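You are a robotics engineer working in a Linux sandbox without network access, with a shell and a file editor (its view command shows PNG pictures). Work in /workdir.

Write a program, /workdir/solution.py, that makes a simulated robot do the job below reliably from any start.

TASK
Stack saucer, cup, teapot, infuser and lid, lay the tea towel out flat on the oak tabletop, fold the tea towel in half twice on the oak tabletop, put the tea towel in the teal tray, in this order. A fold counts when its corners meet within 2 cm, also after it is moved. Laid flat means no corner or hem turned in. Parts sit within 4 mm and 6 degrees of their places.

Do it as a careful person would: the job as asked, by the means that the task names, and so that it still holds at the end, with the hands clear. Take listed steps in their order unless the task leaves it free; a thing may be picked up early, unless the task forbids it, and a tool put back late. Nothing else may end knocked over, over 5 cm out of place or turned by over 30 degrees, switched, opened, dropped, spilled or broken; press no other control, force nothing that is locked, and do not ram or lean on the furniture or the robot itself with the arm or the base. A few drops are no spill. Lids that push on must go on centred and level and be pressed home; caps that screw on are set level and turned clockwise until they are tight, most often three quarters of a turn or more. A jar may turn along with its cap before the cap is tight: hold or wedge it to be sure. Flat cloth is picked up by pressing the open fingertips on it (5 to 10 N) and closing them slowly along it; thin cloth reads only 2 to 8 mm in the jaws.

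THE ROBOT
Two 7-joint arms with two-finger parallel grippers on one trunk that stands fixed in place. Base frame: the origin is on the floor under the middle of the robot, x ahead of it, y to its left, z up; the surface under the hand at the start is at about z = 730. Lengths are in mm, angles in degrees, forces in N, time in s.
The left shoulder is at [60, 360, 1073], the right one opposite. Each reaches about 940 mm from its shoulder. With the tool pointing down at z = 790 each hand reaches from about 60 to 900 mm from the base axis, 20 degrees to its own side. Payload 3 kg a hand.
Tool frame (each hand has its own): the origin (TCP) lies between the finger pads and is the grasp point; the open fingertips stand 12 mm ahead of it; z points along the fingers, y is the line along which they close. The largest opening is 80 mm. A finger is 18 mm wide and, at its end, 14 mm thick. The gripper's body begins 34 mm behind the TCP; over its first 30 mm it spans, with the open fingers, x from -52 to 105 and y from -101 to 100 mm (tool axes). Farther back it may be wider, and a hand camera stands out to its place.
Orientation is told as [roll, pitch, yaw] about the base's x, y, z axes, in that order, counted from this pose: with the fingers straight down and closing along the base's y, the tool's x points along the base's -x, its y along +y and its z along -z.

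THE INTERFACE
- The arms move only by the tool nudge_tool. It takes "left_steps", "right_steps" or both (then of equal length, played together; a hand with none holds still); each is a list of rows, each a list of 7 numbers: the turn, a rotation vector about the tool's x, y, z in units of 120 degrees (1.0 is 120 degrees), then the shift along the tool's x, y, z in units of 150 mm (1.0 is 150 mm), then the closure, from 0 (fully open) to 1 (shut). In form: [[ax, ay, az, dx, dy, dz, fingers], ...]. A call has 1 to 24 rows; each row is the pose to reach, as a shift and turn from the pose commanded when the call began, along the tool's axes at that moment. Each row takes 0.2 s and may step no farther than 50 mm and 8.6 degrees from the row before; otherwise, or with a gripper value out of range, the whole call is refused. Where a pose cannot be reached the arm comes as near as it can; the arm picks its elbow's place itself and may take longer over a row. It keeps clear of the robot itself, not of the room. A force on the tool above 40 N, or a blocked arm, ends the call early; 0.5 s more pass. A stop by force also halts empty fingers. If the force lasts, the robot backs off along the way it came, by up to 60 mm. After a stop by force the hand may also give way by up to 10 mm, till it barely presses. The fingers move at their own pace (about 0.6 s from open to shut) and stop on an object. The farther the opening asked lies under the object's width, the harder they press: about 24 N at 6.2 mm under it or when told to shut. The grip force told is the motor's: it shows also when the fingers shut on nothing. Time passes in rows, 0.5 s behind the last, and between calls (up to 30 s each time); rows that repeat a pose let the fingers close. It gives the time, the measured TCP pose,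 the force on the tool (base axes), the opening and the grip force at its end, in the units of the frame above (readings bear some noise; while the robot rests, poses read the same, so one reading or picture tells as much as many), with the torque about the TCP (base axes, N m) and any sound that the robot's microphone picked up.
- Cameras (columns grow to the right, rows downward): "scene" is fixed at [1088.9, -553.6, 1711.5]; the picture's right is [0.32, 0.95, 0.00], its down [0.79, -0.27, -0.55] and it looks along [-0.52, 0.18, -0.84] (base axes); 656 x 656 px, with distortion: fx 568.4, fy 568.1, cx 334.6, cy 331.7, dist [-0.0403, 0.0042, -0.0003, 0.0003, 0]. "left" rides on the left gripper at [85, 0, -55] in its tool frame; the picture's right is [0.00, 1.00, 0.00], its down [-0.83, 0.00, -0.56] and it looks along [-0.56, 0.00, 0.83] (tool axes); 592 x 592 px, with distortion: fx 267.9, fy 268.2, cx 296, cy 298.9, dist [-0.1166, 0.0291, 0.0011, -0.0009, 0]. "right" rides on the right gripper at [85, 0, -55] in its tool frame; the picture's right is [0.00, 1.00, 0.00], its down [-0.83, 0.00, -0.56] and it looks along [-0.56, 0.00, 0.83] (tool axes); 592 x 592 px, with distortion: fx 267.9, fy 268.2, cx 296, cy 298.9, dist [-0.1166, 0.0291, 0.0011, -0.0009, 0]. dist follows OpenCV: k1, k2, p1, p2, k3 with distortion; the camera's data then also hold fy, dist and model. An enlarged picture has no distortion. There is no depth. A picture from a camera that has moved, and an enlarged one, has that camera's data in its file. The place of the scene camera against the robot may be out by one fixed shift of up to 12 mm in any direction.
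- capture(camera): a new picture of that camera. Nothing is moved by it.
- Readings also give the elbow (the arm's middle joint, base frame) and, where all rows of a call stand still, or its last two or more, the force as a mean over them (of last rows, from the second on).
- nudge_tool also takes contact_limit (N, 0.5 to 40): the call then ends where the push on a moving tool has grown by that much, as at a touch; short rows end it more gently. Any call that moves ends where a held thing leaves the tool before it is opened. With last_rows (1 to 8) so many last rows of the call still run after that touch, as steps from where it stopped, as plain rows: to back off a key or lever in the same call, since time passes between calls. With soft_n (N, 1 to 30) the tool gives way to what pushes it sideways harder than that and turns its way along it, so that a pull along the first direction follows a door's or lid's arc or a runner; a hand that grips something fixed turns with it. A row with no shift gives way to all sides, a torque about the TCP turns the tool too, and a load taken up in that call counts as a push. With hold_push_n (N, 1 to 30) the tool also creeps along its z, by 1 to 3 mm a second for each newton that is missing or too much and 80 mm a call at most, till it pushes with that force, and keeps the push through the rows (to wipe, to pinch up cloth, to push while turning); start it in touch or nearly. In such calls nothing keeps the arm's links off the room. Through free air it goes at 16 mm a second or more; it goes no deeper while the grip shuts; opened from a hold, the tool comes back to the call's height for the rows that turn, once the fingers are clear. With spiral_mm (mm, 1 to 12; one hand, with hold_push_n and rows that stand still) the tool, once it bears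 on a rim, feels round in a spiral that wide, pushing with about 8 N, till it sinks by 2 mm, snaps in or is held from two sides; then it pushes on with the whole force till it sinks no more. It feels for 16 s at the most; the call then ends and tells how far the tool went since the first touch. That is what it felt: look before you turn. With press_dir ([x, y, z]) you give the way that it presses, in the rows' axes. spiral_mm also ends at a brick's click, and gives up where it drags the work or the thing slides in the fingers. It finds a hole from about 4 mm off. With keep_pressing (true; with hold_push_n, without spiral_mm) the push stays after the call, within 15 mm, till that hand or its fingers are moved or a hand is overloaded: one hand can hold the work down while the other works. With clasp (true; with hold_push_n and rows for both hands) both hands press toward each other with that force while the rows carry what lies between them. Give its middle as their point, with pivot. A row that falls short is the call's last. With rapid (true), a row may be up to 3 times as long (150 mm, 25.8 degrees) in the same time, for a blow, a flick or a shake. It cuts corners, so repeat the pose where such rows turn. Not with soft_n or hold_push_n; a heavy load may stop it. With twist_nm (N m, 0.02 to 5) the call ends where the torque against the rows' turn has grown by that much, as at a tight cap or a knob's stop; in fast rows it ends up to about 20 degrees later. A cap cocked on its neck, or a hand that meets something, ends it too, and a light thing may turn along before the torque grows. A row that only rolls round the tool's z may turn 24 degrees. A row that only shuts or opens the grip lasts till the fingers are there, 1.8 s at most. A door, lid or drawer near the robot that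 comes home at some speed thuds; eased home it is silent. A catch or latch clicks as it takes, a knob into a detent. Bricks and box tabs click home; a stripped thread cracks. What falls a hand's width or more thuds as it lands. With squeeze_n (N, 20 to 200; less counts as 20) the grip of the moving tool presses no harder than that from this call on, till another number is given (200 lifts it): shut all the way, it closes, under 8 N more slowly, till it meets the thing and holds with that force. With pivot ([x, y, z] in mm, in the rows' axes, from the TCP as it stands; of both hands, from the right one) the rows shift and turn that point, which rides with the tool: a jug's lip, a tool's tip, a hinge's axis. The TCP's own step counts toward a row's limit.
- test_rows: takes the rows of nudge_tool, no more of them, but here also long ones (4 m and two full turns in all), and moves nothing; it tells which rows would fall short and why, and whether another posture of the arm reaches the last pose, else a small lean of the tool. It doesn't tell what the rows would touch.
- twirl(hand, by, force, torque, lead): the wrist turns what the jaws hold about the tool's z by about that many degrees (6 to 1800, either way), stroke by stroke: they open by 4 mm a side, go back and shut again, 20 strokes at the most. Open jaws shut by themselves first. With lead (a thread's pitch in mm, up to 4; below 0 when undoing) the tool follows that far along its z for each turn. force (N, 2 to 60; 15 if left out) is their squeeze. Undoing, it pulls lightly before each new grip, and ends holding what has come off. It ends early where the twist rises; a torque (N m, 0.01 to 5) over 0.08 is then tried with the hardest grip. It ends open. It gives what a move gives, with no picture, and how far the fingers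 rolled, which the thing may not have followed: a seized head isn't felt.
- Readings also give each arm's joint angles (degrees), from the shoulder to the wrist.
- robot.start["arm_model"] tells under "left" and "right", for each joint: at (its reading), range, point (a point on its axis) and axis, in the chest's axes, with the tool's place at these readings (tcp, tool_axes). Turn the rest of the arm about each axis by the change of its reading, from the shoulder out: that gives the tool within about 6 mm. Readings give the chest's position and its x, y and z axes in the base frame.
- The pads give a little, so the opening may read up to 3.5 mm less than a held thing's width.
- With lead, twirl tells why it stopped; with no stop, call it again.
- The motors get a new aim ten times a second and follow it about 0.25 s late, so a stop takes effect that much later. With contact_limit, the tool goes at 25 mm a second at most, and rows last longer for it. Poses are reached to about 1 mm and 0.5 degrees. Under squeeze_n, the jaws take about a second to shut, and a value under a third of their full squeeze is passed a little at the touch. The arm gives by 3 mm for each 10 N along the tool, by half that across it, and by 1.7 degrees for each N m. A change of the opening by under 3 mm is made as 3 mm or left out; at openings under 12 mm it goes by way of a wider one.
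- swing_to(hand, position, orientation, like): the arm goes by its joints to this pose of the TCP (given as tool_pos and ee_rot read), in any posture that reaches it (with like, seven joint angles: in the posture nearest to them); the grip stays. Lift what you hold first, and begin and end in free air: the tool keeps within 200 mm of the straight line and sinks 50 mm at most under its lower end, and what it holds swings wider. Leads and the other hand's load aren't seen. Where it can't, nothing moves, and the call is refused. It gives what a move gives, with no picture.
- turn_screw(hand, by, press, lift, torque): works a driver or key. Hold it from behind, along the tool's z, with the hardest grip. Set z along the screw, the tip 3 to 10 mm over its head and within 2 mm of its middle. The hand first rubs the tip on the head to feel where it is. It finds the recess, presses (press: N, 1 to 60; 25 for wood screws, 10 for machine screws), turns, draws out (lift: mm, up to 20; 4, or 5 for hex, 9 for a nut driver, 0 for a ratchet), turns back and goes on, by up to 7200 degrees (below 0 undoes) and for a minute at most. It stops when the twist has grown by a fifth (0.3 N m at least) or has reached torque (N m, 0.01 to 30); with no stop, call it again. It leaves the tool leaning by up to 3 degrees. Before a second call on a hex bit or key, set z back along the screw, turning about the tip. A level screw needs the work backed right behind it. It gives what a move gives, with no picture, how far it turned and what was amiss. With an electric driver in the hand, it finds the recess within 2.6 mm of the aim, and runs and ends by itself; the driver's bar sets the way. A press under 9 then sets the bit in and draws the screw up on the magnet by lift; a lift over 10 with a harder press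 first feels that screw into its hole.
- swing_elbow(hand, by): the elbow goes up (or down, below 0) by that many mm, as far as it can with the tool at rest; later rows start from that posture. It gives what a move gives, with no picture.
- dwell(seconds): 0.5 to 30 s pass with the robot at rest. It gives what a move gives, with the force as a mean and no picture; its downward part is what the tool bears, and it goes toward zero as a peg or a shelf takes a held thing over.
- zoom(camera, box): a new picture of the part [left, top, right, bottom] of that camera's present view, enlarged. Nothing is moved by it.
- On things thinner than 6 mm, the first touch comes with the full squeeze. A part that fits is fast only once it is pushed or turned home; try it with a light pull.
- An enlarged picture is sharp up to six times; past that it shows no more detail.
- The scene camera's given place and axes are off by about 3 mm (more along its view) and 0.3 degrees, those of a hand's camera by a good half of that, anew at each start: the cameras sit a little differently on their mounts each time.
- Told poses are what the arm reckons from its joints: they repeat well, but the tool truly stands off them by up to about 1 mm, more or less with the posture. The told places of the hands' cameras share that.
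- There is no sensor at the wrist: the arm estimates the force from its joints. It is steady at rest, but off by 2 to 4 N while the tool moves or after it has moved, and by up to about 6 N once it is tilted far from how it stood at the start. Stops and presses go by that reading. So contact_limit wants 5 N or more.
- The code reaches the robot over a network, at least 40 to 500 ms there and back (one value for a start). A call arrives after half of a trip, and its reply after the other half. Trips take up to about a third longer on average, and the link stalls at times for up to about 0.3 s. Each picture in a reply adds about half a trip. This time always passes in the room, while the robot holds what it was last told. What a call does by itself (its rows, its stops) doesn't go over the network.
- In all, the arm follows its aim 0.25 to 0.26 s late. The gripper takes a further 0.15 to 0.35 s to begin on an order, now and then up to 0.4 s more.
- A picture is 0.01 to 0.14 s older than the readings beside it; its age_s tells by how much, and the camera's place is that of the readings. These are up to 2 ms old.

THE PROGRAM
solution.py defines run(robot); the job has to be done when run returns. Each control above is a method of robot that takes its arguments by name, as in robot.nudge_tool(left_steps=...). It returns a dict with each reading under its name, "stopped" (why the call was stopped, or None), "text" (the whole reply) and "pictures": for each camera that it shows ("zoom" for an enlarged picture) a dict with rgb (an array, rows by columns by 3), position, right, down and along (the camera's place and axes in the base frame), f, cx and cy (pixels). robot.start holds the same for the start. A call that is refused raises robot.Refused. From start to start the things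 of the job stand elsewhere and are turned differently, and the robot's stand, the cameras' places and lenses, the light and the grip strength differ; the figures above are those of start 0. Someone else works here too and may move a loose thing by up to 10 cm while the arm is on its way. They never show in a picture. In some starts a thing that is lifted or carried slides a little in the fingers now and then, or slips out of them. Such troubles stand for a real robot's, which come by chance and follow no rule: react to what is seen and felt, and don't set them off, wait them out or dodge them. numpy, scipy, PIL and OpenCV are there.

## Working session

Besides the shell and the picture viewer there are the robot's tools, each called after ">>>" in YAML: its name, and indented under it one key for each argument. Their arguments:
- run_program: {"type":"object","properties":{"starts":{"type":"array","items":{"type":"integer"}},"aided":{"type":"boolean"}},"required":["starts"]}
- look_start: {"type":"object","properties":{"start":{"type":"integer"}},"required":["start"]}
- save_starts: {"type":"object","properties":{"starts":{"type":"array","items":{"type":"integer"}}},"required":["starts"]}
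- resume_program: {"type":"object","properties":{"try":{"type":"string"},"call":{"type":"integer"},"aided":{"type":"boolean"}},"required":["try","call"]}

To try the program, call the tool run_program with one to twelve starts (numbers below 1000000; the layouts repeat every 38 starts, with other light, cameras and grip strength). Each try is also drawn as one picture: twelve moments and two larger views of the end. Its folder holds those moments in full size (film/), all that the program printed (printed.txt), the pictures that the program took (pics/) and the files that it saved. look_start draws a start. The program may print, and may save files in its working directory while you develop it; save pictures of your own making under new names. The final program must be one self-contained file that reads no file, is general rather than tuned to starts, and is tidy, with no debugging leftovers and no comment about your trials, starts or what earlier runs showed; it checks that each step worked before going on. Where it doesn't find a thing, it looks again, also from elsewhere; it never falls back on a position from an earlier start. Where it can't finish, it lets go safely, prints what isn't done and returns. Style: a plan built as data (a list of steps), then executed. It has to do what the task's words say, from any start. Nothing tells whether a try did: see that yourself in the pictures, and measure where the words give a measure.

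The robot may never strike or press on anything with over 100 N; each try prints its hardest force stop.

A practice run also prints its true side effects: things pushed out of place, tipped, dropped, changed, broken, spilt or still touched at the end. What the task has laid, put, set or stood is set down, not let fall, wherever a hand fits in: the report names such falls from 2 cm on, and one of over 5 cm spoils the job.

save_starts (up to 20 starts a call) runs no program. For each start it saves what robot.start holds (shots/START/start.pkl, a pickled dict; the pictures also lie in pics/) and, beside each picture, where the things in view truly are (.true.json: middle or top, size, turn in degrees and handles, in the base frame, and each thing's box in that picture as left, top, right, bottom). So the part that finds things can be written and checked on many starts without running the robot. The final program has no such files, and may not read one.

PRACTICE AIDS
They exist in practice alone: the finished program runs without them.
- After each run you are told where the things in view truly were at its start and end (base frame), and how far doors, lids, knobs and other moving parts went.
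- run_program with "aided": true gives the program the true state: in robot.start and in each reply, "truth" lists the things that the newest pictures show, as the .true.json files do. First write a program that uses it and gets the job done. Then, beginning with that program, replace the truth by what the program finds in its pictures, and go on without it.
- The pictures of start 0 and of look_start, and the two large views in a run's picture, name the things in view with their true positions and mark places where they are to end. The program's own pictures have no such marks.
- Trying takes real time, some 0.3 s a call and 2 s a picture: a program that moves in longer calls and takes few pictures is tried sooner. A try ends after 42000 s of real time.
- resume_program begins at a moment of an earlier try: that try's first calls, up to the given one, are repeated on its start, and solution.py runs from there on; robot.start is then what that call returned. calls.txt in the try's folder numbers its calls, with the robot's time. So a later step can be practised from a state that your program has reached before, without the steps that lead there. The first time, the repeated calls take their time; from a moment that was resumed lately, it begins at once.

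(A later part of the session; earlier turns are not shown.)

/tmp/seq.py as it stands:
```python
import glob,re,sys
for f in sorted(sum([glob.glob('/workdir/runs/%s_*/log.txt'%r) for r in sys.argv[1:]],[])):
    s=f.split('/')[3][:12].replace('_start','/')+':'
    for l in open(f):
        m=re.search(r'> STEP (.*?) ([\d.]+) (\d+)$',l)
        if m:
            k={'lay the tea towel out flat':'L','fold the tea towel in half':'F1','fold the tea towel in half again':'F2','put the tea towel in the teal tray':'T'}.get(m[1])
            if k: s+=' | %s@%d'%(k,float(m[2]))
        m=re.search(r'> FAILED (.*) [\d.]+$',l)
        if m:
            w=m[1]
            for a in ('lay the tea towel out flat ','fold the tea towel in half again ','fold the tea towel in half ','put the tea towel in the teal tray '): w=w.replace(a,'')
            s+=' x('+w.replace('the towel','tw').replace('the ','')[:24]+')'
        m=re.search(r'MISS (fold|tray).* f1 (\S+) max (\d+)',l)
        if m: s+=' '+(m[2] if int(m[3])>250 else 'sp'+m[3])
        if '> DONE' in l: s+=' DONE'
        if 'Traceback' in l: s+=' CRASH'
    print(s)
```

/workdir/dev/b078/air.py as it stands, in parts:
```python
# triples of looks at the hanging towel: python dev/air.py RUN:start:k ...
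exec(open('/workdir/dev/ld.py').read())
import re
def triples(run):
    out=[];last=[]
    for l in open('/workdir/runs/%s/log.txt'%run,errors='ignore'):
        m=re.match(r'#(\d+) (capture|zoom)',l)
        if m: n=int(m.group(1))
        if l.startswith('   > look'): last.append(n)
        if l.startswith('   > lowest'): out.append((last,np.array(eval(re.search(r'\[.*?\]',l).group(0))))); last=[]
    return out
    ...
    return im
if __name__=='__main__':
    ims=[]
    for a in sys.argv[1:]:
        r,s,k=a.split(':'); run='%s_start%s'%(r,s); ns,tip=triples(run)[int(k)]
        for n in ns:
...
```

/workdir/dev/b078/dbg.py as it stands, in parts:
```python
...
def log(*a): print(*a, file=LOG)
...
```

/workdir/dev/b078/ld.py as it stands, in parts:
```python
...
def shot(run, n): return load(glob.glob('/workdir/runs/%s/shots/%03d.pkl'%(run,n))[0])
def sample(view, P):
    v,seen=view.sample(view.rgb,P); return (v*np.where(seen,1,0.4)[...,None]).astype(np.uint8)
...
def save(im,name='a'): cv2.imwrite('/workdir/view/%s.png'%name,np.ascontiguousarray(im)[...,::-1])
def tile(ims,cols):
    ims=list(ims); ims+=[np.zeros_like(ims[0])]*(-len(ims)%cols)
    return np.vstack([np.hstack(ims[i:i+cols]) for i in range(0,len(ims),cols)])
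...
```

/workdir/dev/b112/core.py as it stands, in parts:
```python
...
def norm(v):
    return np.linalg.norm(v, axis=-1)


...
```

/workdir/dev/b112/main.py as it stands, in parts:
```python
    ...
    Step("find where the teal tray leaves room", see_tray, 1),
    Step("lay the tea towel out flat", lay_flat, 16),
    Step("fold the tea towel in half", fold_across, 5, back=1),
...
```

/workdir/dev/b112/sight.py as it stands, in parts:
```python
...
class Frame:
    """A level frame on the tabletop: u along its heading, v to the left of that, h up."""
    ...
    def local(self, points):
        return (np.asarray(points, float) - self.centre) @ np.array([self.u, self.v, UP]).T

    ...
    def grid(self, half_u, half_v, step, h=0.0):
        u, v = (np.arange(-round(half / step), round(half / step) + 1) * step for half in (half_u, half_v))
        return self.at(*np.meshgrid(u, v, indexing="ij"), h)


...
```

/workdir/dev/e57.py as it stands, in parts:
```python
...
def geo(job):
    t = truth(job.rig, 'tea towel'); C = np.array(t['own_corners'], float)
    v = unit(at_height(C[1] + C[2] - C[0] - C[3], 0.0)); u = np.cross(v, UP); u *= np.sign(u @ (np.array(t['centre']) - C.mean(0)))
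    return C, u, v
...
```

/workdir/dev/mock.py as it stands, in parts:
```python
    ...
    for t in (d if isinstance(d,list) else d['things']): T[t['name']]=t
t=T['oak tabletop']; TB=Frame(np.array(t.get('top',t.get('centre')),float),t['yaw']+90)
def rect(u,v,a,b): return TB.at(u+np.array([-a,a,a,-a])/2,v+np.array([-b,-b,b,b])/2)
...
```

```bash
cd /workdir; python /tmp/seq.py 072 086 | sed 's/x(a corner or hem of tw is)/x(corner)/g; s/x(tw did not open on table)/x(notopen)/g; s/x(tw.s next corner did not)/x(nonext)/g; s/x(tw.s middle line was not)/x(thin)/g; s/x(tw.s edges do not meet)/x(edges)/g'; grep -n "SCOOP" runs/072_start608/solution.py runs/086_start652/solution.py | cut -c1-170; awk '/> STEP/{on=($0~/teal tray [0-9]/)} on' runs/113_start579/log.txt | sed -n 8,24p | cut -c1-230
```

```text
072/608: | L@198 x(corner) | L@355 x(tw was not gripped by bo) | L@397 | F1@592 [4,5] | F2@658 sp13 | T@731 sp12 sp12 DONE | L@790 | F1@984 [9,8] | F2@1039 sp15 | T@1174 sp13 sp13 DONE | L@1231 x(tw was not gripped) | L@1250 | F1@1439 [10,10] | F2@1504 x(tw slipped out of finger) | L@1622 x(nonext) | L@1792
072/609: | L@218 | F1@395 [5,8] | F2@442 sp13 | T@524 sp14 sp14 DONE | L@585 | F1@807 [7,5] | F2@861 sp12 | T@1073 sp15 sp15 x(edges) | L@1157 | F1@1327 [4,7] | F2@1375 x(thin) | L@1587 x(tw slipped out of finger) | L@1775
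072/610: x(put infuser in teapot in) | L@279 | F1@516 [29,7] | F2@572 x(thin) | L@750 | F1@955 [9,4] | F2@1010 x(thin) | L@1207 | F1@1398 [10,9] | F2@1452 sp22 | T@1512 sp22 sp23 sp24 x(hands do not get to tw) | L@1649 x(tw was not gripped) | L@1681
072/611: | L@239 | F1@454 [2,2] | F2@508 sp15 | T@574 sp14 sp14 DONE | L@643 | F1@901 [11,9] | F2@958 sp20 | T@1021 sp20 x(edges) | L@1085 x(tw did not hang open) | L@1286 x(tw did not hang open) | L@1471 x(tw did not hang open) | L@1668
072/612: x(stand teapot on cup teap) x(stand teapot on cup teap) x(put infuser in teapot in) | L@310 x(nonext) | L@380 | F1@508 sp222 x(edges) | L@570 x(corner) | L@700 x(corner) | L@784 x(corner) | L@924 x(tw was not gripped by bo) | L@963 x(tw was not gripped by bo) | L@1008 x(corner) | L@1150 x(corner) | L@1278 x(corner) | L@1372 x(tw was not gripped by bo) | L@1412 x(corner) | L@1534 x(corner) | L@1686
072/613: x(put lid on infuser lid d) | L@269 x(tw was not gripped) | L@289 x(no way was found to spre) | L@463 x(nonext) | L@525 x(hanging corner was not g) | L@663 | F1@829 [4,6] | F2@891 x(hands do not get to tw) | L@916 | F1@1180 [9,19] | F2@1239 x(way of left hand was bar) | L@1329 x(tw was not gripped) | L@1368 x(tw was not gripped) | L@1388 x(tw did not hang open) | L@1560
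072/615: | L@205 | F1@369 [6,5] | F2@413 sp23 | T@464 sp15 sp15 DONE | L@529 x(tw was not gripped) | L@546 x(notopen) | L@777 x(nonext) | L@821 | F1@962 [10,7] | F2@1009 sp114 x(edges) | L@1171 x(lower end of hanging tow) | L@1225 x(nonext) | L@1389
072/617: | L@218 x(corner) | L@422 | F1@521 [15,6] | F2@569 sp30 | T@627 sp29 sp30 x(hands do not get to tw) | L@729 x(hanging corner was not g) | L@826 | F1@951 [16,9] | F2@997 sp41 | T@1051 sp42 x(edges) | L@1109 x(tw slipped out of finger) | L@1175 | F1@1416 [16,10] | F2@1465 sp43 | T@1521 sp43 sp42 x(hands do not get to tw) | L@1609
072/620: x(put lid on infuser lid w) | L@244 | F1@434 [7,6] | F2@476 x(thin) | L@628 | F1@797 [9,9] | F2@838 sp19 x(edges) | L@886 x(nonext) | L@1013 x(nonext) | L@1063 x(hanging corner was not g) | L@1096 x(hanging corner was not g) | L@1133 x(notopen) | L@1291 x(hanging corner was not g) | L@1326 x(hanging corner was not g) | L@1364 x(notopen) | L@1492
072/623: x(put infuser in teapot in) | L@234 | F1@410 [6,5] | F2@470 x(thin) | L@639 x(way of right hand was ba) | L@643 x(tw was not gripped) | L@667 | F1@829 [8,2] | F2@883 x(thin) | L@1063 x(way of right hand was ba) | L@1067 x(hanging corner was not g) | L@1152 x(hanging corner was not g) | L@1182 | F1@1298 [3,8] | F2@1351 sp31 | T@1475 sp33 sp33 sp33 x(hands do not get to tw) | L@1576 x(nonext) | L@1669
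072/634: | L@230 | F1@466 [5,9] | F2@516 sp15 | T@575 sp36 x(tw does not lie inside t) | L@654 | F1@824 [28,12] | F2@880 sp54 x(edges) | L@1006 | F1@1232 [39,25] x(edges) | L@1285 x(notopen) | L@1465 x(corner) | L@1607 | F1@1691 [15,2] | F2@1748 sp18 | T@1867 sp19 x(tw does not lie inside t) | L@1952
072/640: | L@196 | F1@398 [8,7] | F2@466 sp18 | T@539 sp18 sp17 x(hands do not get to tw) | L@622 | F1@833 sp193 x(edges) | L@891 | F1@1052 [9,10] | F2@1107 sp16 | T@1188 sp10 sp10 DONE | L@1249 | F1@1431 [9,5] | F2@1492 sp18 | T@1633 sp21 sp21 x(hands do not get to tw) | L@1716
086/649: | L@25 | F1@181 [2,5] sp52 x(fold 2 tw's edges do not) | L@473 x(notopen) | L@724 | F1@900 [19,13] x(edges) | L@954
086/652: | L@25 | F1@182 [4,2] sp24 | L@648 x(nonext) | L@785 | F1@907 [3,6] sp162 x(fold 2 tw's edges do not) | L@1015
086/653: | L@27 | F1@177 [29,48] x(edges) | L@232 x(hanging corner was not g) | L@324 | F1@435 [10,11] sp36 x(fold 2 tw's edges do not) | L@758 x(hanging corner was not g) | L@815 x(hanging corner was not g) | L@850 x(hanging corner was not g) | L@951
086/655: | L@50 | F1@235 [4,4] sp198 x(fold 2 tw's edges do not) | L@627 | F1@790 [35,49] x(edges) | L@856 | F1@1012 [9,12] x(edges) | L@1085
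086/658: | L@21 x(notopen) | L@266 | F1@377 [3,2] sp45 x(fold 2 tw's edges do not) | L@873
086/661: | L@26 x(tw slipped out of finger) | L@215 | F1@331 [4,3] sp31 x(fold 2 tw's edges do not) | L@621 x(hanging corner was not g) | L@702 | F1@832 [23,5] x(edges) | L@894
086/662: | L@27 x(nonext) | L@129 x(nonext) | L@184 x(nonext) | L@240 x(tw slipped out of finger) | L@329 x(corner) | L@545 | F1@608 [10,11] x(edges) | L@662 x(tw was not gripped) | L@685 x(tw did not hang open) | L@876
086/665: | L@28 | F1@225 [2,2] sp21 | L@528 | F1@717 [4,2] sp40 x(fold 2 tw's edges do not) | L@858 x(nonext) | L@1059
086/667: | L@26 | F1@235 [5,3] sp34 x(fold 2 tw's edges do not) | L@656 x(notopen) | L@906
086/670: | L@19 | F1@189 [3,2] sp27 | L@549 x(hanging towel was not se) | L@620 x(corner) | L@846 x(notopen) | L@910
086/674: | L@27 | F1@185 [4,6] x(edges) | L@236 x(corner) | L@406 | F1@493 [5,8] x(edges) | L@546 x(tw was not gripped) | L@568 | F1@697 [8,7] x(edges) | L@748 | F1@904 [7,8] x(edges) | L@959
086/681: | L@25 x(nonext) | L@101 | F1@207 [5,3] x(edges) | L@255 x(tw did not hang open) | L@423 x(notopen) | L@656 | F1@801 [7,5] x(edges) | L@855
runs/072_start608/solution.py:1438:SCOOP = Grip(9.0, 40.0, 16.0, 3.0, (5.3, 2.0), 3.4, 7.5)
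runs/072_start608/solution.py:2283:SCOOP_IN = 6.0
runs/072_start608/solution.py:2486:    grip = frame.at(size[0] / 2 - SCOOP_IN, 0.0)
runs/072_start608/solution.py:2487:    options = [option for hand in HANDS for option in press_poses(job, hand, [(0.0, grip, frame.angle + 90.0)], SCOOP.gap)]
runs/072_start608/solution.py:2494:    poses = reachable(job, [(cost + sum(stage_cost(job, x) for x in stages_of(poses)[1:4]), poses) for cost, poses in options], SCOOP.g
runs/072_start608/solution.py:2495:    gripped = pinch(job, poses, SCOOP)
runs/072_start608/solution.py:2684:    global SCOOP, SCOOP_IN
runs/072_start608/solution.py:2686:    SCOOP, SCOOP_IN = (replace(SCOOP, gap=44.0, narrow=18.0), 10.0) if b else (replace(SCOOP, gap=40.0, narrow=16.0), 6.0)
runs/086_start652/solution.py:1438:SCOOP = Grip(9.0, 45.0, 18.0, 2.6, (5.3, 2.0), 3.4, 7.5)
runs/086_start652/solution.py:2333:SCOOP_IN = 10.5
runs/086_start652/solution.py:2551:    tray, grips = tray_frame(job), middles + bearing(creases) * (PACKET[1] / 2 - SCOOP_IN)
runs/086_start652/solution.py:2572:    grip = frame.at(size[0] / 2 - SCOOP_IN, 0.0)
runs/086_start652/solution.py:2580:    options = press_poses(job, hand, [(0.0, grip, frame.angle + 90.0)], SCOOP.gap)
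runs/086_start652/solution.py:2581:    poses = reachable(job, [(cost + sum(stage_cost(job, x) for x in stages_of(poses)[1:5]), poses) for cost, poses in options], SCOOP.g
runs/086_start652/solution.py:2582:    gripped = pinch(job, poses, SCOOP)
   > boarding 15.15 0.53 [-69.6, 270.2, 0.0] -17.25
   > reach 0 12.85 ((r [-185.9, -87.3] -16.51 6.00))
#332 nudge_tool R[17] [612.8, -151.0, 800.0] [0.1, -5.7, 28.4] F[1.1, -0.1, 0.7] w45.2/0 q[33,32,-11,121,17,23,-20] t=576.8 real=3  stops so far: 1, the hardest at 40 N
#333 nudge_tool R[4] [613.1, -151.0, 746.2] [0.1, -5.7, 28.5] F[-0.6, 0.2, 4.5] w45.2/0 t=578.3 real=3  stops so far: 1, the hardest at 40 N
#334 nudge_tool R[12] [612.9, -149.9, 745.9] [0.2, -5.7, 28.4] F[-0.53, -0.33, 8.65] w17.9/3 q[30,39,-8,118,19,18,-22] t=581.7 real=11  stops so far: 1, the hardest at 40 N
#335 nudge_tool R[1] [612.9, -149.9, 745.8] [0.2, -5.7, 28.4] F[-1.79, 0.42, 10.12] w17.9/3 t=582.7 real=3  stops so far: 1, the hardest at 40 N
#336 nudge_tool R[2] [612.5, -150.8, 748.7] [-0.1, -5.7, 28.4] F[1.4, -0.3, 0.1] w17.5/0 t=583.8 real=4  stops so far: 1, the hardest at 40 N
#337 nudge_tool R[1] [612.5, -150.8, 748.7] [-0.1, -5.7, 28.4] F[1.32, -0.31, 0.07] w17.5/0 t=584.8 real=3  stops so far: 1, the hardest at 40 N
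#338 nudge_tool R[5] [613.3, -149.9, 748.8] [-0.1, -5.7, 28.4] F[1.83, -0.36, 0.45] w5.3/12 t=587.3 real=9  stops so far: 1, the hardest at 40 N
   > pinch 18.00 ((5.30 11.60)) TRUE[[-251,45,1],[-247,50,5],[-246,55,2],[-245,53,1]] 0.25
#339 zoom scene real=1 
   > MISS scoop [[6,-3,1],[1,0,5],[-5,0,2],[-3,2,1]] f1 [10,7] max 11 top 23 w [5.3] t 587.3
#340 nudge_tool R[21] [836.4, -244.4, 808.7] [-2.3, -3.3, 45.9] F[1.0, -0.7, 0.8] w4.6/0 q[14,62,-8,62,10,53,-41] t=592.7 real=8  stops so far: 1, the hardest at 40 N
#341 nudge_tool R[4] [855.5, -263.1, 758.8] [-5.0, -6.3, 46.1] F[1.8, -1.1, 0.6] w4.6/0 t=594.2 real=1  stops so far: 1, the hardest at 40 N
   > convey TRUE[[-251,45,1],[-248,49,5],[-245,55,2],[-245,53,1]] 0.26
#342 zoom scene real=1 
   > MISS in [[6,-3,1],[2,0,5],[-5,1,2],[-3,2,1]] f1 [10,7] max 11 top 17 w [4.6] t 594.2
```

```bash
cd /workdir; cat > /tmp/f2.sh <<'EOF'
for f in $(for r in "$@"; do ls /workdir/runs/${r}_*/log.txt; done); do awk -v n=$(echo $f | cut -c15-26) '/> STEP/{if(s!="")print n, s; s=""; on=($0~/half again/)} on&&/> reach/{r=$0; gsub(/\[[^]]*\]/,"",r); split(r,a," "); s=s" |lean "int(a[7])" "int(a[10])} on&&/> pinch /{s=s" "($3<1?"P":"G")" "$4" "$6} on&&/MISS fold/{for(i=1;i<=NF;i++)if($i=="max")s=s" END"$(i+1)} END{if(s!="")print n, s}' $f; done | tr -d '(' | cut -c1-140
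EOF
bash /tmp/f2.sh 113; echo; for f in runs/069_*/log.txt runs/072_*/log.txt runs/07[345]*/log.txt runs/086*/log.txt; do awk -v n=$(echo $f | cut -c6-17) '/> STEP/{on=($0~/tray [0-9]/)} /> reach/{lean=$NF} /> pinch /{p=$4" "$5} /MISS (scoop|in|tray|slid|fold)/{for(i=1;i<=NF;i++)if($i=="max")m=$(i+1)} /MISS (slid|fold)/{pre=m} /MISS scoop/{if(s!="")print s; s=n" lean"lean" pre"pre" "p" scoop"m} /MISS in/{s=s" in"m" "$(NF-2)} /> tray \[/{s=s" v"$4} /MISS tray/{s=s" tray"m} END{if(s!="")print s}' $f; done | tr -d '()'
```

```text
113_start571  |lean 0 12 |lean 0 0 |lean 0 12 P 2.90 2.60 |lean 0 12 G 2.30 2.40 |lean 0 12 P 3.30 8.80
113_start571  |lean 0 12 |lean 0 0 |lean 0 12 P 4.10 2.80 |lean 0 12 G 6.30 4.30 END12
113_start578  |lean 12 12 |lean 30 0 |lean 6 12 P 4.60 5.20
113_start579  |lean 0 6 |lean 0 6 P 3.40 4.60 END11
113_start579  |lean 0 6 |lean 0 6 P 4.20 2.30 |lean 0 6 G 3.80 4.20 END46
113_start602  |lean 12 0 |lean 30 0 |lean 12 0 P 2.70 5.10 |lean 12 0 G 2.40 3.50 |lean 12 0 P 3.80 4.60 END25
113_start602  |lean 12 0 |lean 30 0 |lean 12 0 P 3.80 3.50 END27
113_start610  |lean 0 6 |lean 0 6 P 2.80 3.10 |lean 0 6 G 6.60 4.50 END14
113_start610  |lean 6 0 |lean 0 6 P 3.10 2.40 |lean 0 6 G 2.40 3.10 |lean 0 6 P 3.10 3.10
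113_start613  |lean 20 0 |lean 20 0 |lean 20 0 P 3.10 13.60 |lean 20 0 G 4.30 4.00 END17
113_start613  |lean 30 20 |lean 20 0
113_start615  |lean 6 6 |lean 6 6 P 3.40 2.20 |lean 6 6 G 3.50 2.40 |lean 6 6 P 4.60 2.90
113_start615  |lean 6 6 |lean 6 6 P 5.00 2.60 |lean 6 6 G 3.80 2.40 |lean 0 12 P 3.50 4.50 END19
113_start615  |lean 6 12 |lean 6 12 P 3.50 2.20 |lean 6 12 G 3.70 2.20 |lean 6 12 P 3.50 4.60 END30
113_start617  |lean 0 6 |lean 0 6 P 3.40 6.10 END26
113_start623  |lean 6 6 |lean 0 12 P 3.30 2.20 |lean 12 6 G 7.40 3.00 END16
113_start623  |lean 12 6 |lean 12 6 P 0.00 2.20 |lean 12 6 G 2.20 3.70 |lean 12 6 P 3.30 4.40
113_start634  |lean 12 20 |lean 20 6 P 5.40 4.60 END22
113_start634  |lean 12 0 |lean 12 0 P 4.30 4.80 END141

069_start571 lean0.08 pre18 5.10 5.30 scoop18 in14 [4.9] v-76.0] tray14
069_start573 lean10.00 pre20 4.60 27.90 scoop19 in12 [4.6] v-71.4] tray12
069_start573 lean10.00 pre22 13.70 5.90 scoop22 in17 [13.0] v-88.5] tray17
069_start577 lean0.08 pre27 12.90 5.60 scoop26 in35 [10.6] v101.3] tray35
069_start577 lean0.08 pre18 4.90 25.00 scoop18 in12 [4.9] v-64.6] tray12
069_start577 lean0.08 pre16 14.10 8.20 scoop21 in48 [14.1] v-65.6] tray48
069_start579 lean10.00 pre17 5.30 18.20 scoop17 in10 [5.3] v-79.9] tray10
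069_start582 lean0.08 pre21 8.60 4.10 scoop22 in20 [7.4] v-89.3] tray18
069_start596 lean0.08 pre29 13.30 8.60 scoop25 in16 [12.1] v-75.4] tray16
069_start596 lean0.08 pre20 9.00 6.10 scoop20 in19 [7.8] v-92.1] tray17
072_start608 lean0.08 pre13 3.60 6.80 scoop13 in12 [3.4] v-63.6] tray12
072_start608 lean10.00 pre15 5.30 13.70 scoop15 in13 [5.3] v-75.5] tray13
072_start609 lean0.08 pre14 5.50 17.80 scoop14 in15 [5.3] v-76.5] tray14
072_start609 lean0.08 pre15 2.10 30.90 scoop15
072_start609 lean10.00 pre15 2.10 31.30 scoop15
072_start610 lean0.08 pre21 2.10 0.10 scoop23
072_start610 lean0.08 pre22 2.10 0.00 scoop23
072_start610 lean0.08 pre23 2.10 0.00 scoop24
072_start611 lean0.08 pre15 4.20 10.10 scoop16 in14 [4.2] v-69.3] tray14
072_start611 lean0.08 pre19 0.80 0.10 scoop19
072_start615 lean0.08 pre25 5.30 14.40 scoop24 in15 [5.1] v-69.8] tray15
072_start617 lean0.08 pre30 7.50 0.10 scoop29
072_start617 lean0.08 pre29 1.20 0.10 scoop29
072_start617 lean0.08 pre43 2.10 40.10 scoop41
072_start617 lean0.08 pre43 2.10 40.10 scoop43
072_start617 lean0.08 pre43 2.10 40.20 scoop42
072_start623 lean0.08 pre32 1.90 42.10 scoop33
072_start623 lean0.08 pre33 1.90 41.90 scoop33
072_start623 lean0.08 pre33 1.90 41.90 scoop33
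072_start634 lean0.08 pre15 5.20 10.60 scoop35 in36 [5.2] v126.7] tray36
072_start634 lean0.08 pre18 5.20 6.30 scoop18 in19 [4.8] v134.5] tray19
072_start640 lean10.00 pre18 3.20 5.10 scoop16
072_start640 lean10.00 pre18 3.10 0.10 scoop17
072_start640 lean30.00 pre16 4.70 8.50 scoop15 in10 [2.2] v-66.5] tray10
072_start640 lean30.00 pre20 1.40 0.00 scoop21
072_start640 lean20.00 pre21 2.00 0.00 scoop21
```

```bash
cd /workdir; cat /tmp/multi.py; cat > /tmp/f1pics.py <<'EOF'
exec(open('/workdir/dev/ld.py').read())
import re
def looks(run, pat):
    caps=[]; out=[]
    for l in open(glob.glob('/workdir/runs/%s/log.txt'%run)[0]):
        m=re.match(r'#(\d+) capture (left|right)',l)
        if m: caps.append(int(m[1]))
        if re.search(pat,l): out.append(caps[-2:])
    return out
def ortho(run,n,half=170,cell=0.8,label=''):
    v,d=shot(run,n); T=d['truth']; t=T['tea towel']; C=np.array(t['own_corners'],float); tab=T['oak tabletop']
    fr=Frame(t['centre'],tab['yaw']+90); P=fr.grid(half,half,cell,2.0); im=np.ascontiguousarray(sample(v,P))
    for i,c in enumerate(fr.local(C)): cv2.circle(im,(int((c[1]+half)/cell),int((c[0]+half)/cell)),2,(255,0,0) if i<2 else (0,0,255),-1)
    cv2.putText(im,label,(4,14),0,0.5,(255,255,255),1); return im
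if __name__=='__main__':
    ims=[]
    for a in sys.argv[3:]:
        r,s,k=a.split(':'); run='%s_start%s'%(r,s); ims.append(ortho(run,looks(run,sys.argv[2])[int(k)][1],label=a,half=int(os.environ.get('HALF',170)),cell=float(os.environ.get('CELL',0.8))))
    save(tile(ims,int(sys.argv[1])))
EOF
python /tmp/f1pics.py 4 'MISS fold.* max 2[5-9]\d|MISS fold.* max 3\d\d' 113:571:0 113:613:0 072:610:1 072:623:1 113:615:0 113:617:0 113:634:0 113:579:0; python /tmp/mine.py 096 088
```

```text
import sys,cv2,numpy as np,glob
cols,size=int(sys.argv[1]),int(sys.argv[2]); ims=[]
for a in sys.argv[3:]:
    r,ns=a.split(':')
    for n in ns.split(','):
        f=glob.glob('/workdir/runs/%s*/shots/%03d.png'%(r,int(n)))[0]
        im=cv2.imread(f); h=im.shape[0]; im=im[int(h*.12):int(h*.82),int(h*.15):int(h*.85)]
        im=cv2.resize(im,(size,size),interpolation=cv2.INTER_AREA); im=np.clip(255*(im/255.)**0.75,0,255).astype(np.uint8); cv2.putText(im,r+':'+n,(4,16),0,0.5,(0,0,255),1); ims.append(im)
ims+=[np.zeros_like(ims[0])]*(-len(ims)%cols)
cv2.imwrite('/workdir/view/a.png',np.vstack([np.hstack(ims[i:i+cols]) for i in range(0,len(ims),cols)]))
```

View /workdir/view/a.png

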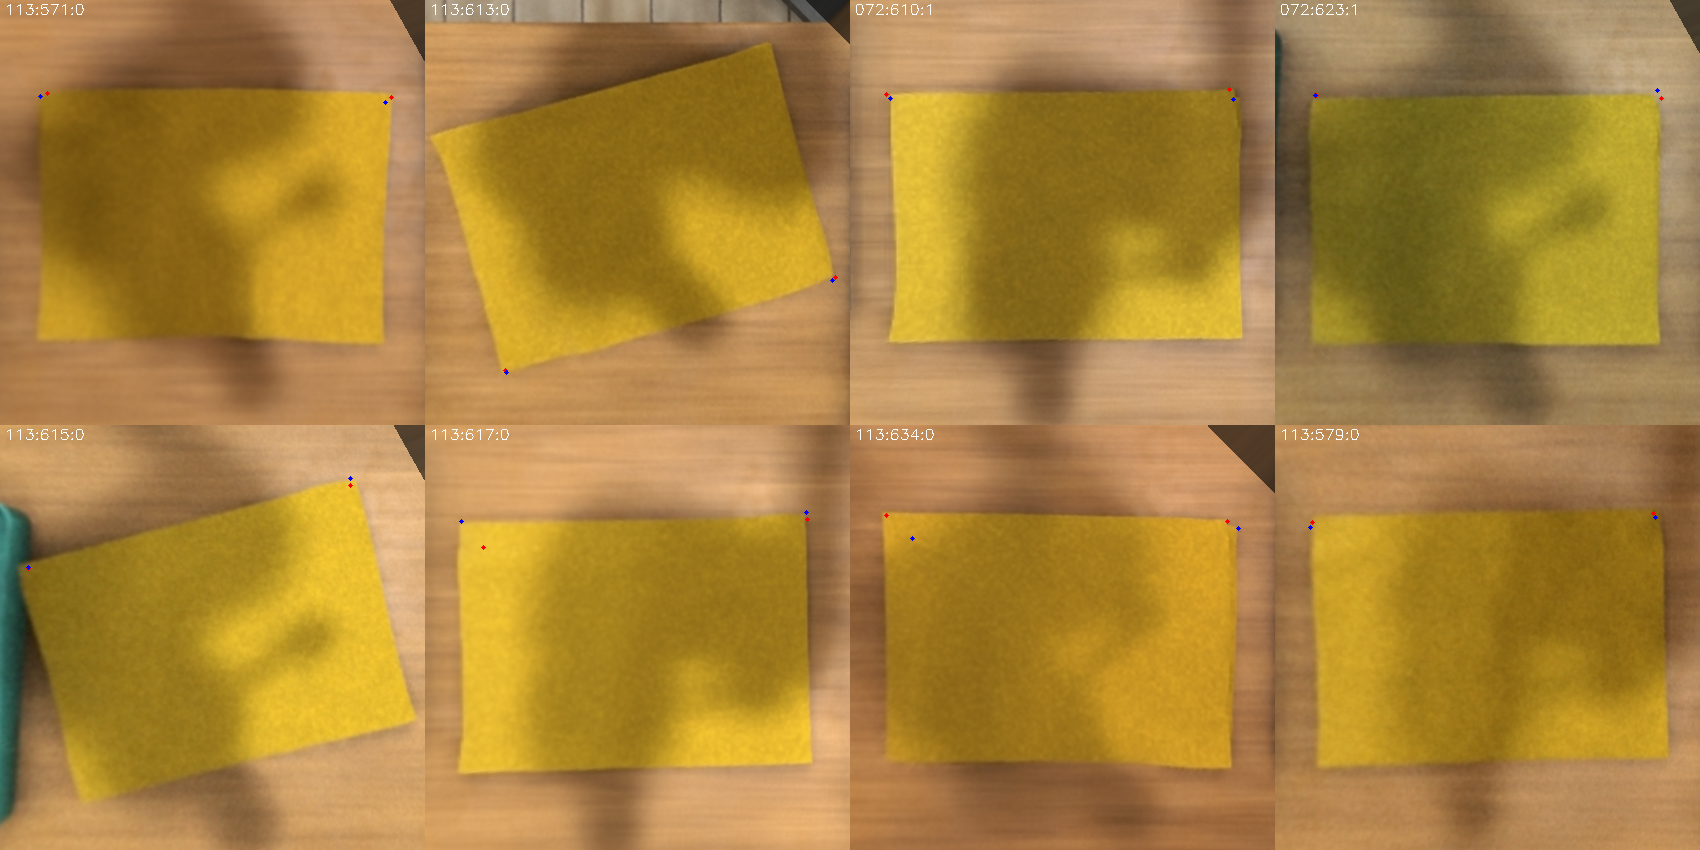

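```bash
cd /workdir; for s in 612 620 613 623 617; do echo == $s; grep -h "> flat\|> edge\|MISS stroked" runs/113_start$s/log.txt | grep -v MISS | sed -E 's/> flat \[[^]]*\] \S+ /flat /' | cut -c4-200; done; cat > /tmp/cpics.py <<'EOF'
exec(open('/tmp/f1pics.py').read().split("if __name__")[0])
ims=[]
for a in sys.argv[2:]:
    r,s,k,i=a.split(':'); run='%s_start%s'%(r,s)
    for n in looks(run,'> flat')[int(k)]:
        v,d=shot(run,n); T=d['truth']; C=np.array(T['tea towel']['own_corners'],float); fr=Frame(C[int(i)],T['oak tabletop']['yaw']+90)
        im=np.ascontiguousarray(sample(v,fr.grid(60,60,0.5,3.0))); im=np.clip(255*(im/255.)**0.8,0,255).astype(np.uint8); cv2.circle(im,(120,120),2,(255,0,0),-1); cv2.putText(im,a,(4,14),0,0.5,(255,255,255),1); ims.append(im)
save(tile(ims,int(sys.argv[1])))
EOF
```

```text
== 612
> edge l:c1@17 r:c0@23 sides[266,353,242,326] left -0.00 (0 4)
flat [397.7, 272.0] [4.8, 2.3, 27.5, 10.9] 18.70 [4.5, 5.0, 26.7, 8.2] TRUE[[-274,-159,1],[-275,110,1],[115,110,1],[88,-130,3]] 0.99
flat [395.7, 274.3] [4.7, 2.4, 24.7, 12.0] 17.24 [4.1, 3.9, 26.6, 8.0] TRUE[[-255,-170,1],[-249,100,1],[137,92,1],[108,-150,2]] 0.99
flat [394.3, 271.7] [5.0, 2.3, 23.9, 11.6] 16.58 [4.8, 4.8, 27.6, 7.6] TRUE[[-212,-194,1],[-193,74,1],[191,44,1],[149,-196,2]] 0.98
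> edge l:c1@21 r:c0@29 sides[225,368,240,307] left -0.00 (104 -146)
> edge l:c1@19 r:c0@30 sides[207,381,181,299] left 150.00 (164 -146)
> edge l:c1@19 r:c0@18 sides[246,388,236,322] left -300.00 (-105 -176)
flat [397.2, 272.7] [6.5, 1.8, 24.7, 7.7] 17.18 [5.0, 3.7, 25.4, 5.0] TRUE[[-276,-155,1],[-278,116,1],[113,112,3],[88,-129,1]] 0.99
flat [395.3, 274.9] [6.5, 1.1, 21.4, 8.5] 15.04 [4.1, 3.1, 24.3, 5.2] TRUE[[-255,-168,1],[-250,104,1],[138,92,3],[111,-151,1]] 1.0
flat [394.0, 274.7] [7.1, 0.9, 21.3, 8.2] 14.73 [5.1, 3.5, 24.8, 6.3] TRUE[[-222,-187,1],[-206,84,1],[181,54,3],[143,-186,1]] 1.0
> edge l:c1@22 r:c0@29 sides[248,343,237,315] left -0.00 (108 136)
flat [396.8, 271.1] [3.9, 0.8, 24.3, 8.2] 16.73 [2.1, 2.6, 24.9, 4.1] TRUE[[-280,-154,1],[-279,119,1],[110,110,8],[86,-129,2]] 0.98
flat [394.8, 273.0] [5.3, 1.2, 21.0, 7.5] 14.48 [3.9, 2.6, 24.6, 4.0] TRUE[[-275,-157,1],[-271,116,1],[116,105,8],[92,-136,1]] 1.0
flat [393.3, 273.1] [4.7, 0.6, 20.3, 7.2] 13.96 [2.6, 2.7, 24.3, 3.8] TRUE[[-235,-182,1],[-218,90,1],[167,61,8],[133,-178,1]] 0.99
> edge l:c1@25 r:c0@27 sides[227,358,250,320] left -0.00 (110 141)
flat [395.6, 243.4] [7.7, 4.0, 23.1, 8.8] 16.34 [5.0, 3.3, 25.4, 10.1] TRUE[[-286,-129,1],[-271,74,1],[112,111,5],[80,-129,1]] 0.9
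> edge l:c1@21 r:c0@29 sides[254,342,249,322] left -0.00 (103 139)
flat [396.8, 271.5] [3.3, 1.5, 24.2, 7.3] 16.51 [3.9, 3.9, 23.9, 4.8] TRUE[[-277,-165,2],[-283,108,1],[112,109,3],[87,-133,1]] 0.98
flat [395.0, 273.4] [3.2, 0.4, 22.7, 7.7] 15.50 [3.0, 3.0, 24.8, 4.1] TRUE[[-255,-177,2],[-253,98,1],[138,88,3],[110,-155,1]] 1.0
flat [394.1, 273.0] [3.1, 1.0, 22.5, 7.4] 15.90 [3.2, 3.2, 25.5, 4.8] TRUE[[-233,-189,2],[-223,85,1],[168,63,3],[131,-179,1]] 1.0
== 620
> edge l:c3@29 r:c2@28 sides[266,319,258,288] left -0.00 (15 139)
flat [394.7, 266.9] [4.2, 3.1, 1.6, 65.5] 48.92 [4.5, 3.9, 0.4, inf] TRUE[[28,41,1],[133,-143,5],[-262,-183,1],[-289,88,1]] 0.93
> edge l:c1@29 r:c0@19 sides[257,329,211,384] right -0.00 (18 -139)
> edge l:c1@30 r:c0@18 sides[236,328,248,375] right 150.00 (18 -79)
> edge l:c1@30 r:c0@13 sides[232,335,205,284] right -300.00 (18 -19)
> edge l:c1@29 r:c0@12 sides[258,335,221,313] right 0.00 (13 138)
flat [398.6, 273.3] [0.7, 2.2, 26.8, 3.7] 19.36 [3.9, 2.7, 22.9, 5.5] TRUE[[-280,-165,1],[-276,106,4],[122,105,1],[81,-141,7]] 1.0
flat [396.5, 275.7] [0.4, 5.7, 26.1, 3.3] 19.25 [4.0, 3.8, 18.2, 5.8] TRUE[[-237,-192,1],[-220,78,4],[175,58,1],[124,-186,8]] 1.0
flat [396.6, 274.7] [0.9, 3.1, 27.8, 3.2] 20.21 [4.5, 1.8, 22.2, 5.8] TRUE[[-237,-192,1],[-220,78,4],[175,58,1],[124,-186,8]] 1.0
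> edge l:c1@28 r:c0@16 sides[235,335,179,258] right 0.00 (12 115)
> edge l:c0@235 r:c0@15 sides[239,281,148,332] right -150.00 (12 -4)
== 613
> edge l:c1@21 r:c0@32 sides[274,329,266,336] left -0.00 (0 0)
flat [397.7, 273.0] [4.0, 4.4, 3.4, 8.3] 6.76 [5.3, 5.7, 1.9, 6.3] TRUE[[-278,-124,1],[-271,148,1],[119,140,1],[116,-134,6]] 1.0
> edge l:c1@22 r:c0@32 sides[267,346,265,330] left -0.00 (104 171)
flat [397.4, 273.5] [2.3, 2.4, 0.9, 3.4] 2.34 [2.9, 3.7, 1.0, 3.3] TRUE[[-276,-141,1],[-280,132,3],[117,139,1],[121,-138,5]] 1.0
> edge l:c1@28 r:c0@21 sides[225,361,216,336] left -0.00 (104 176)
flat [397.3, 270.9] [4.1, 2.7, 19.9, 5.0] 14.04 [4.8, 4.2, 19.6, 4.4] TRUE[[-278,-125,2],[-276,144,2],[120,141,1],[93,-119,1]] 0.99
flat [397.5, 271.6] [4.4, 1.6, 14.6, 5.2] 10.15 [4.8, 2.8, 16.3, 4.7] TRUE[[-278,-125,2],[-276,144,2],[120,141,1],[100,-120,1]] 0.99
flat [396.3, 273.1] [4.4, 1.7, 14.8, 5.8] 9.89 [4.6, 3.3, 17.6, 5.1] TRUE[[-259,-136,2],[-248,134,2],[145,119,1],[119,-141,1]] 1.0
== 623
> edge l:c1@20 r:c0@30 sides[239,379,198,314] left -0.00 (18 172)
flat [395.2, 273.2] [3.5, 47.7, 3.7, 2.0] 33.92 [5.4, 25.1, 4.5, 0.9] TRUE[[-277,-165,2],[-210,34,6],[125,96,1],[116,-180,1]] 0.99
> edge l:c2@20 r:c3@30 sides[261,359,275,331] None 0.00 (1 -178)
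flat [395.6, 275.3] [1.5, 1.8, 7.3, 2.2] 5.21 [3.6, 1.8, 5.0, 1.7] TRUE[[118,-172,4],[122,99,5],[-271,107,8],[-277,-167,1]] 1.0
> edge l:c0@18 r:c1@25 sides[276,341,266,393] left -0.00 (14 170)
flat [396.8, 272.3] [2.3, 0.9, 0.9, 3.8] 3.07 [3.4, 2.8, 1.6, 3.4] TRUE[[-279,84,5],[-274,-187,2],[123,-188,7],[115,88,2]] 1.0
> edge l:c0@29 r:c1@34 sides[226,323,269,331] None -0.00 (21 -151)
flat [394.6, 235.7] [17.2, 7.1, 17.3, 0.2] 13.07 [20.4, 5.5, 24.6, 0.5] TRUE[[-283,48,3],[-218,-140,11],[94,-193,6],[109,77,5]] 0.87
== 617
> edge l:c3@21 r:c2@30 sides[254,320,262,367] left -0.00 (71 149)
flat [398.3, 273.5] [1.5, 2.9, 0.9, 5.2] 4.59 [2.7, 3.9, 0.8, 4.9] TRUE[[114,98,1],[119,-177,10],[-277,-183,1],[-282,89,1]] 1.0
> edge l:c0@28 r:c1@18 sides[251,315,256,331] right 0.00 (1 133)
> edge l:c0@27 r:c1@19 sides[214,339,264,337] right -150.00 (1 -16)
flat [395.5, 274.7] [7.3, 5.5, 12.8, 2.0] 16.25 [9.8, 4.7, 2.2, 4.9] TRUE[[-262,117,4],[-291,-148,0],[103,-182,1],[128,80,1]] 1.0
```

```bash
cd /workdir; python /tmp/cpics.py 6 113:612:0:3 113:612:2:3 113:612:6:3 113:620:1:3 113:620:3:3 113:613:2:3 113:623:0:1 113:620:0:0 113:617:0:1; grep -n "> air\|> lowest\|> crown\|> pinch\|> longedge" runs/113_start612/log.txt | sed -E 's/TRUE.*//' | cut -c1-120 | head -24; grep -n -B1 "> air" runs/113_start612/log.txt | grep capture | cut -c1-40 | tr '\n' ' '
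```

```text
185:   > pinch 14.00 ((4.80 8.70)) 
200:   > lowest [555.0, -188.4, 1129.5] LOW1[556,-190,1127] next+92 True length 450.65
204:   > air 0.00 1.90 l:c1@22 r:c3@32 sides[118,237,232,327] 
213:   > crown l:c1@21 r:c3@35 sides[239,386,232,315] left -1.0
230:   > pinch 14.00 ((2.60 10.40)) 
239:   > longedge l:c1@22 r:c2@28 sides[182,396,191,314] left 1.0
259:   > pinch 14.00 ((2.20 30.90)) 
350:   > pinch 14.00 ((3.00 3.50) (0.00 23.70)) 
370:   > lowest [467.6, -340.7, 1114.7] LOW3[448,-319,1134] next+64 False length 424.12
380:   > lowest [472.2, -334.5, 1116.3] LOW3[449,-319,1134] next+64 False length 421.57
384:   > air 0.00 2.20 l:c1@31 r:c3@12 sides[229,323,151,172] 
405:   > lowest [572.2, -160.4, 1157.0] LOW1[572,-163,1155] next+97 True length 426.65
409:   > air 0.00 1.90 l:c1@22 r:c3@12 sides[128,212,230,320] 
418:   > crown l:c1@21 r:c3@13 sides[238,382,231,368] left -1.0
438:   > pinch 14.00 ((1.50 30.40)) 
563:   > pinch 14.00 ((2.60 31.20)) 
579:   > lowest [483.9, -325.8, 1137.0] LOW3[473,-317,1153] next+51 False length 400.48
589:   > lowest [487.4, -322.2, 1137.2] LOW3[471,-317,1153] next+51 False length 399.93
593:   > air 0.00 2.20 l:c1@31 r:c3@7 sides[192,301,96,176] 
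613:   > lowest [451.7, -124.5, 1147.4] LOW1[451,-123,1144] next+98 True length 434.37
617:   > air 0.00 1.90 l:c1@23 r:c3@6 sides[117,219,233,336] 
627:   > crown l:c1@22 r:c3@7 sides[262,385,225,366] left -1.0
644:   > pinch 14.00 ((2.60 30.60)) 
738:   > pinch 14.00 ((2.60 30.40) (0.00 24.20)) 
203-#154 capture left real=1  383-#304 capture right real=1  408-#322 capture left real=1  592-#468 capture right real=2  616-#486 capture left real=1  771-#616 capture right real=1  797-#635 capture left real=1  936-#752 capture right real=1  971-#778 capture left real=1  
```

View /workdir/view/a.png

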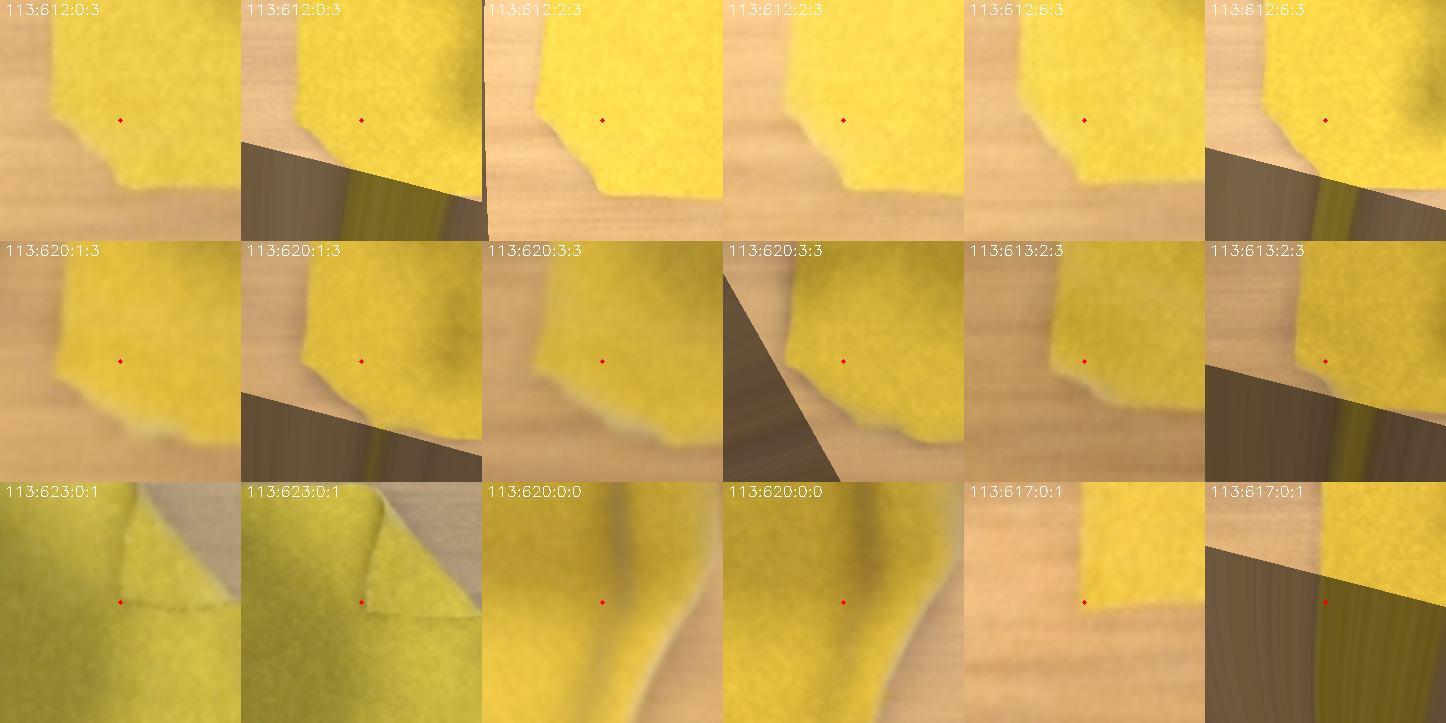

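```bash
cd /workdir; cat > /tmp/mine3.py <<'EOF'
import glob,re,sys,numpy as np,ast
for f in sorted(sum([glob.glob('/workdir/runs/%s_*/log.txt'%r) for r in sys.argv[1:]],[])):
    C0=None; held={}
    for l in open(f):
        m=re.search(r'TRUE(\[\[.*?\]\])',l); C=np.array(ast.literal_eval(m.group(1)),float) if m else None
        m=re.search(r'> edge l:c(\d)@\d+ r:c(\d)',l)
        if m: near={int(m[1]),int(m[2])}
        if '> flat' in l: C0=C; bl=re.findall(r'\[[^\[\]]*\]',l.split('TRUE')[0])[-1]; ang=None
        if '> fold' in l and C0 is not None and C is not None:
            mid=np.array(ast.literal_eval(re.findall(r'\[[-\d., ]+\]',l)[1]))[:2]
            r=np.linalg.norm(C[:,:2]-mid,axis=1); top=[0,1] if C[:2,2].sum()>C[2:,2].sum() else [2,3]
            d=[np.linalg.norm(C[0]-C[3]),np.linalg.norm(C[1]-C[2])]
            s=' '.join('%s%s z%-2d r%d>%d'%('T' if i in top else 'b','n' if i in near else 'f',C0[i,2],r[i]-168,C[i,2]) for i in range(4))
            if max(d)<100: print(f.split('/')[3][:12].replace('_start','/'),'%2d'%max(d),s,bl)
            C0=None
EOF
python /tmp/mine3.py 069 072 086 113 | sort -k2 -n | awk 'NR%4==0 || $2>13' | cut -c1-130;  python /tmp/mine3.py 069 072 086 113 | wc -l
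```

```text
086/652  3 Tn z1  r-1>2 Tn z1  r0>2 bf z1  r0>1 bf z1  r0>1 [8.0, 3.8, 2.9, 2.5]
086/655  4 Tf z1  r-1>3 Tf z1  r-5>3 bn z1  r-2>1 bn z1  r-4>2 [5.0, 3.6, 5.4, 5.4]
072/623  5 Tn z1  r1>2 Tn z1  r4>3 bf z1  r0>1 bf z1  r1>1 [4.7, 2.5, 3.0, 3.7]
113/615  5 Tn z5  r-11>22 Tn z1  r1>1 bf z6  r0>1 bf z1  r-11>19 [5.0, 2.9, 3.2, 2.0]
086/652  6 bf z1  r0>5 bf z2  r0>1 Tn z4  r-1>7 Tn z1  r-1>6 [6.2, 2.0, 2.9, 3.3]
113/610  6 Tn z1  r-2>2 Tn z1  r3>2 bf z1  r-2>1 bf z1  r-1>1 [3.4, 6.3, 5.8, 2.9]
072/609  7 Tn z1  r1>2 Tn z1  r2>3 bf z1  r-3>1 bf z4  r0>1 [4.1, 4.2, 1.9, 5.9]
072/623  7 bf z1  r0>1 bf z1  r0>1 Tn z1  r1>3 Tn z1  r2>1 [4.0, 3.7, 2.5, 6.0]
113/602  7 bf z1  r-1>1 bf z1  r2>1 Tn z3  r-1>4 Tn z2  r0>4 [4.7, 6.4, 4.8, 2.9]
069/579  8 Tn z1  r0>1 Tn z1  r1>3 bf z2  r-3>1 bf z2  r-2>1 [2.6, 3.9, 2.5, 5.1]
072/640  8 bf z1  r-3>1 bf z1  r-3>1 Tn z1  r2>3 Tn z1  r0>1 [2.3, 4.1, 4.0, 6.8]
069/582  9 bf z1  r-3>2 bf z4  r-1>1 Tn z2  r-2>8 Tn z1  r4>5 [5.4, 1.7, 4.1, 6.1]
113/623  9 bf z4  r-4>1 bf z5  r1>1 Tn z8  r3>10 Tn z1  r1>2 [3.6, 1.8, 5.0, 1.7]
072/610 10 Tn z1  r2>8 Tn z1  r1>2 bf z4  r2>1 bf z1  r-6>5 [4.6, 2.6, 1.3, 8.6]
072/640 10 Tn z6  r0>8 Tn z1  r-1>2 bf z2  r1>1 bf z1  r-6>2 [1.9, 2.9, 4.1, 2.8]
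086/662 11 Tn z4  r-6>5 Tn z3  r-2>2 bf z1  r-10>2 bf z3  r-2>1 [3.6, 4.2, 7.8, 3.8]
113/579 12 bf z1  r0>1 bf z1  r-9>1 Tn z1  r0>1 Tn z1  r-3>2 [2.9, 5.5, 4.0, 3.8]
069/579 14 Tn z1  r3>1 Tn z1  r-1>2 bf z2  r-1>1 bf z1  r-7>1 [3.9, 5.0, 5.1, 5.9]
072/617 15 bf z1  r-2>1 bf z10 r0>1 Tn z4  r4>5 Tn z13 r-6>15 [6.0, 1.6, 7.1, 1.6]
072/617 15 bf z3  r2>3 bf z16 r-2>1 Tn z6  r6>5 Tn z8  r-4>13 [3.9, 1.0, 2.6, 2.5]
072/634 15 bf z1  r0>1 bf z1  r-1>1 Tn z1  r-1>3 Tn z12 r-8>13 [4.7, 4.6, 1.7, 4.3]
072/617 16 bf z1  r0>5 bf z12 r-2>1 Tn z5  r3>6 Tn z9  r-6>13 [3.9, 1.7, 3.9, 2.2]
069/573 17 Tn z1  r4>5 Tn z3  r-3>4 bf z1  r0>1 bf z8  r-5>1 [4.6, 5.9, 3.8, 2.8]
069/578 17 bf z2  r3>1 bf z14 r-11>1 Tn z1  r-4>17 Tn z1  r-2>2 [5.6, 5.7, 1.7, 1.8]
069/573 18 bf z7  r2>1 bf z1  r-5>2 Tn z1  r5>2 Tn z7  r-6>6 [4.8, 1.7, 1.7, 5.6]
072/613 18 Tf z1  r1>2 Tf z13 r-9>15 bn z1  r1>1 bn z2  r-7>1 [3.7, 5.0, 4.6, 3.7]
086/649 19 Tf z7  r-2>1 Tf z1  r-13>2 bn z1  r0>1 bn z2  r-6>1 [3.8, 5.0, 0.9, 9.4]
113/634 21 Tn z1  r-1>1 Tn z1  r1>3 bf z6  r-5>1 bf z13 r-19>1 [5.7, 3.8, 2.0, 2.1]
086/661 22 bf z2  r-2>1 bf z1  r-7>1 Tn z1  r-3>2 Tn z20 r-11>20 [5.1, 5.0, 2.2, 5.0]
069/575 26 bn z2  r7>1 bn z1  r-3>5 Tf z1  r1>1 Tf z15 r-11>16 [3.5, 4.6, 1.6, 3.8]
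113/617 27 bf z1  r1>1 bf z10 r-23>1 Tn z1  r2>1 Tn z1  r4>3 [2.7, 3.9, 0.8, 4.9]
072/634 28 bf z1  r-2>1 bf z1  r-6>1 Tn z1  r3>2 Tn z1  r-3>1 [2.6, 2.6, 1.7, 2.2]
113/634 28 Tn z5  r3>6 Tn z1  r-4>3 bf z1  r0>5 bf z1  r-24>3 [1.1, 5.0, 4.7, 7.3]
072/610 29 Tn z1  r4>5 Tn z1  r0>2 bf z1  r0>1 bf z2  r-23>1 [2.5, 3.8, 6.2, 2.9]
113/602 31 Tn z1  r3>1 Tn z2  r0>4 bf z8  r0>1 bf z11 r-27>1 [3.9, 4.2, 1.5, 4.5]
072/634 38 Tf z1  r-2>6 Tf z1  r-10>1 bn z1  r10>1 bn z1  r-8>1 [5.0, 1.9, 4.8, 3.4]
086/653 47 bf z13 r4>1 bf z3  r-4>1 Tn z3  r-5>5 Tn z1  r-14>8 [4.4, 4.0, 0.7, 3.7]
086/655 49 bf z4  r6>1 bf z10 r-3>1 Tn z1  r0>1 Tn z1  r-17>4 [6.1, 2.8, 0.9, 1.3]
113/578 52 Tf z1  r5>2 Tf z5  r-2>5 bn z1  r-1>1 bn z1  r-19>1 [3.8, 4.8, 1.6, 6.9]
91
```

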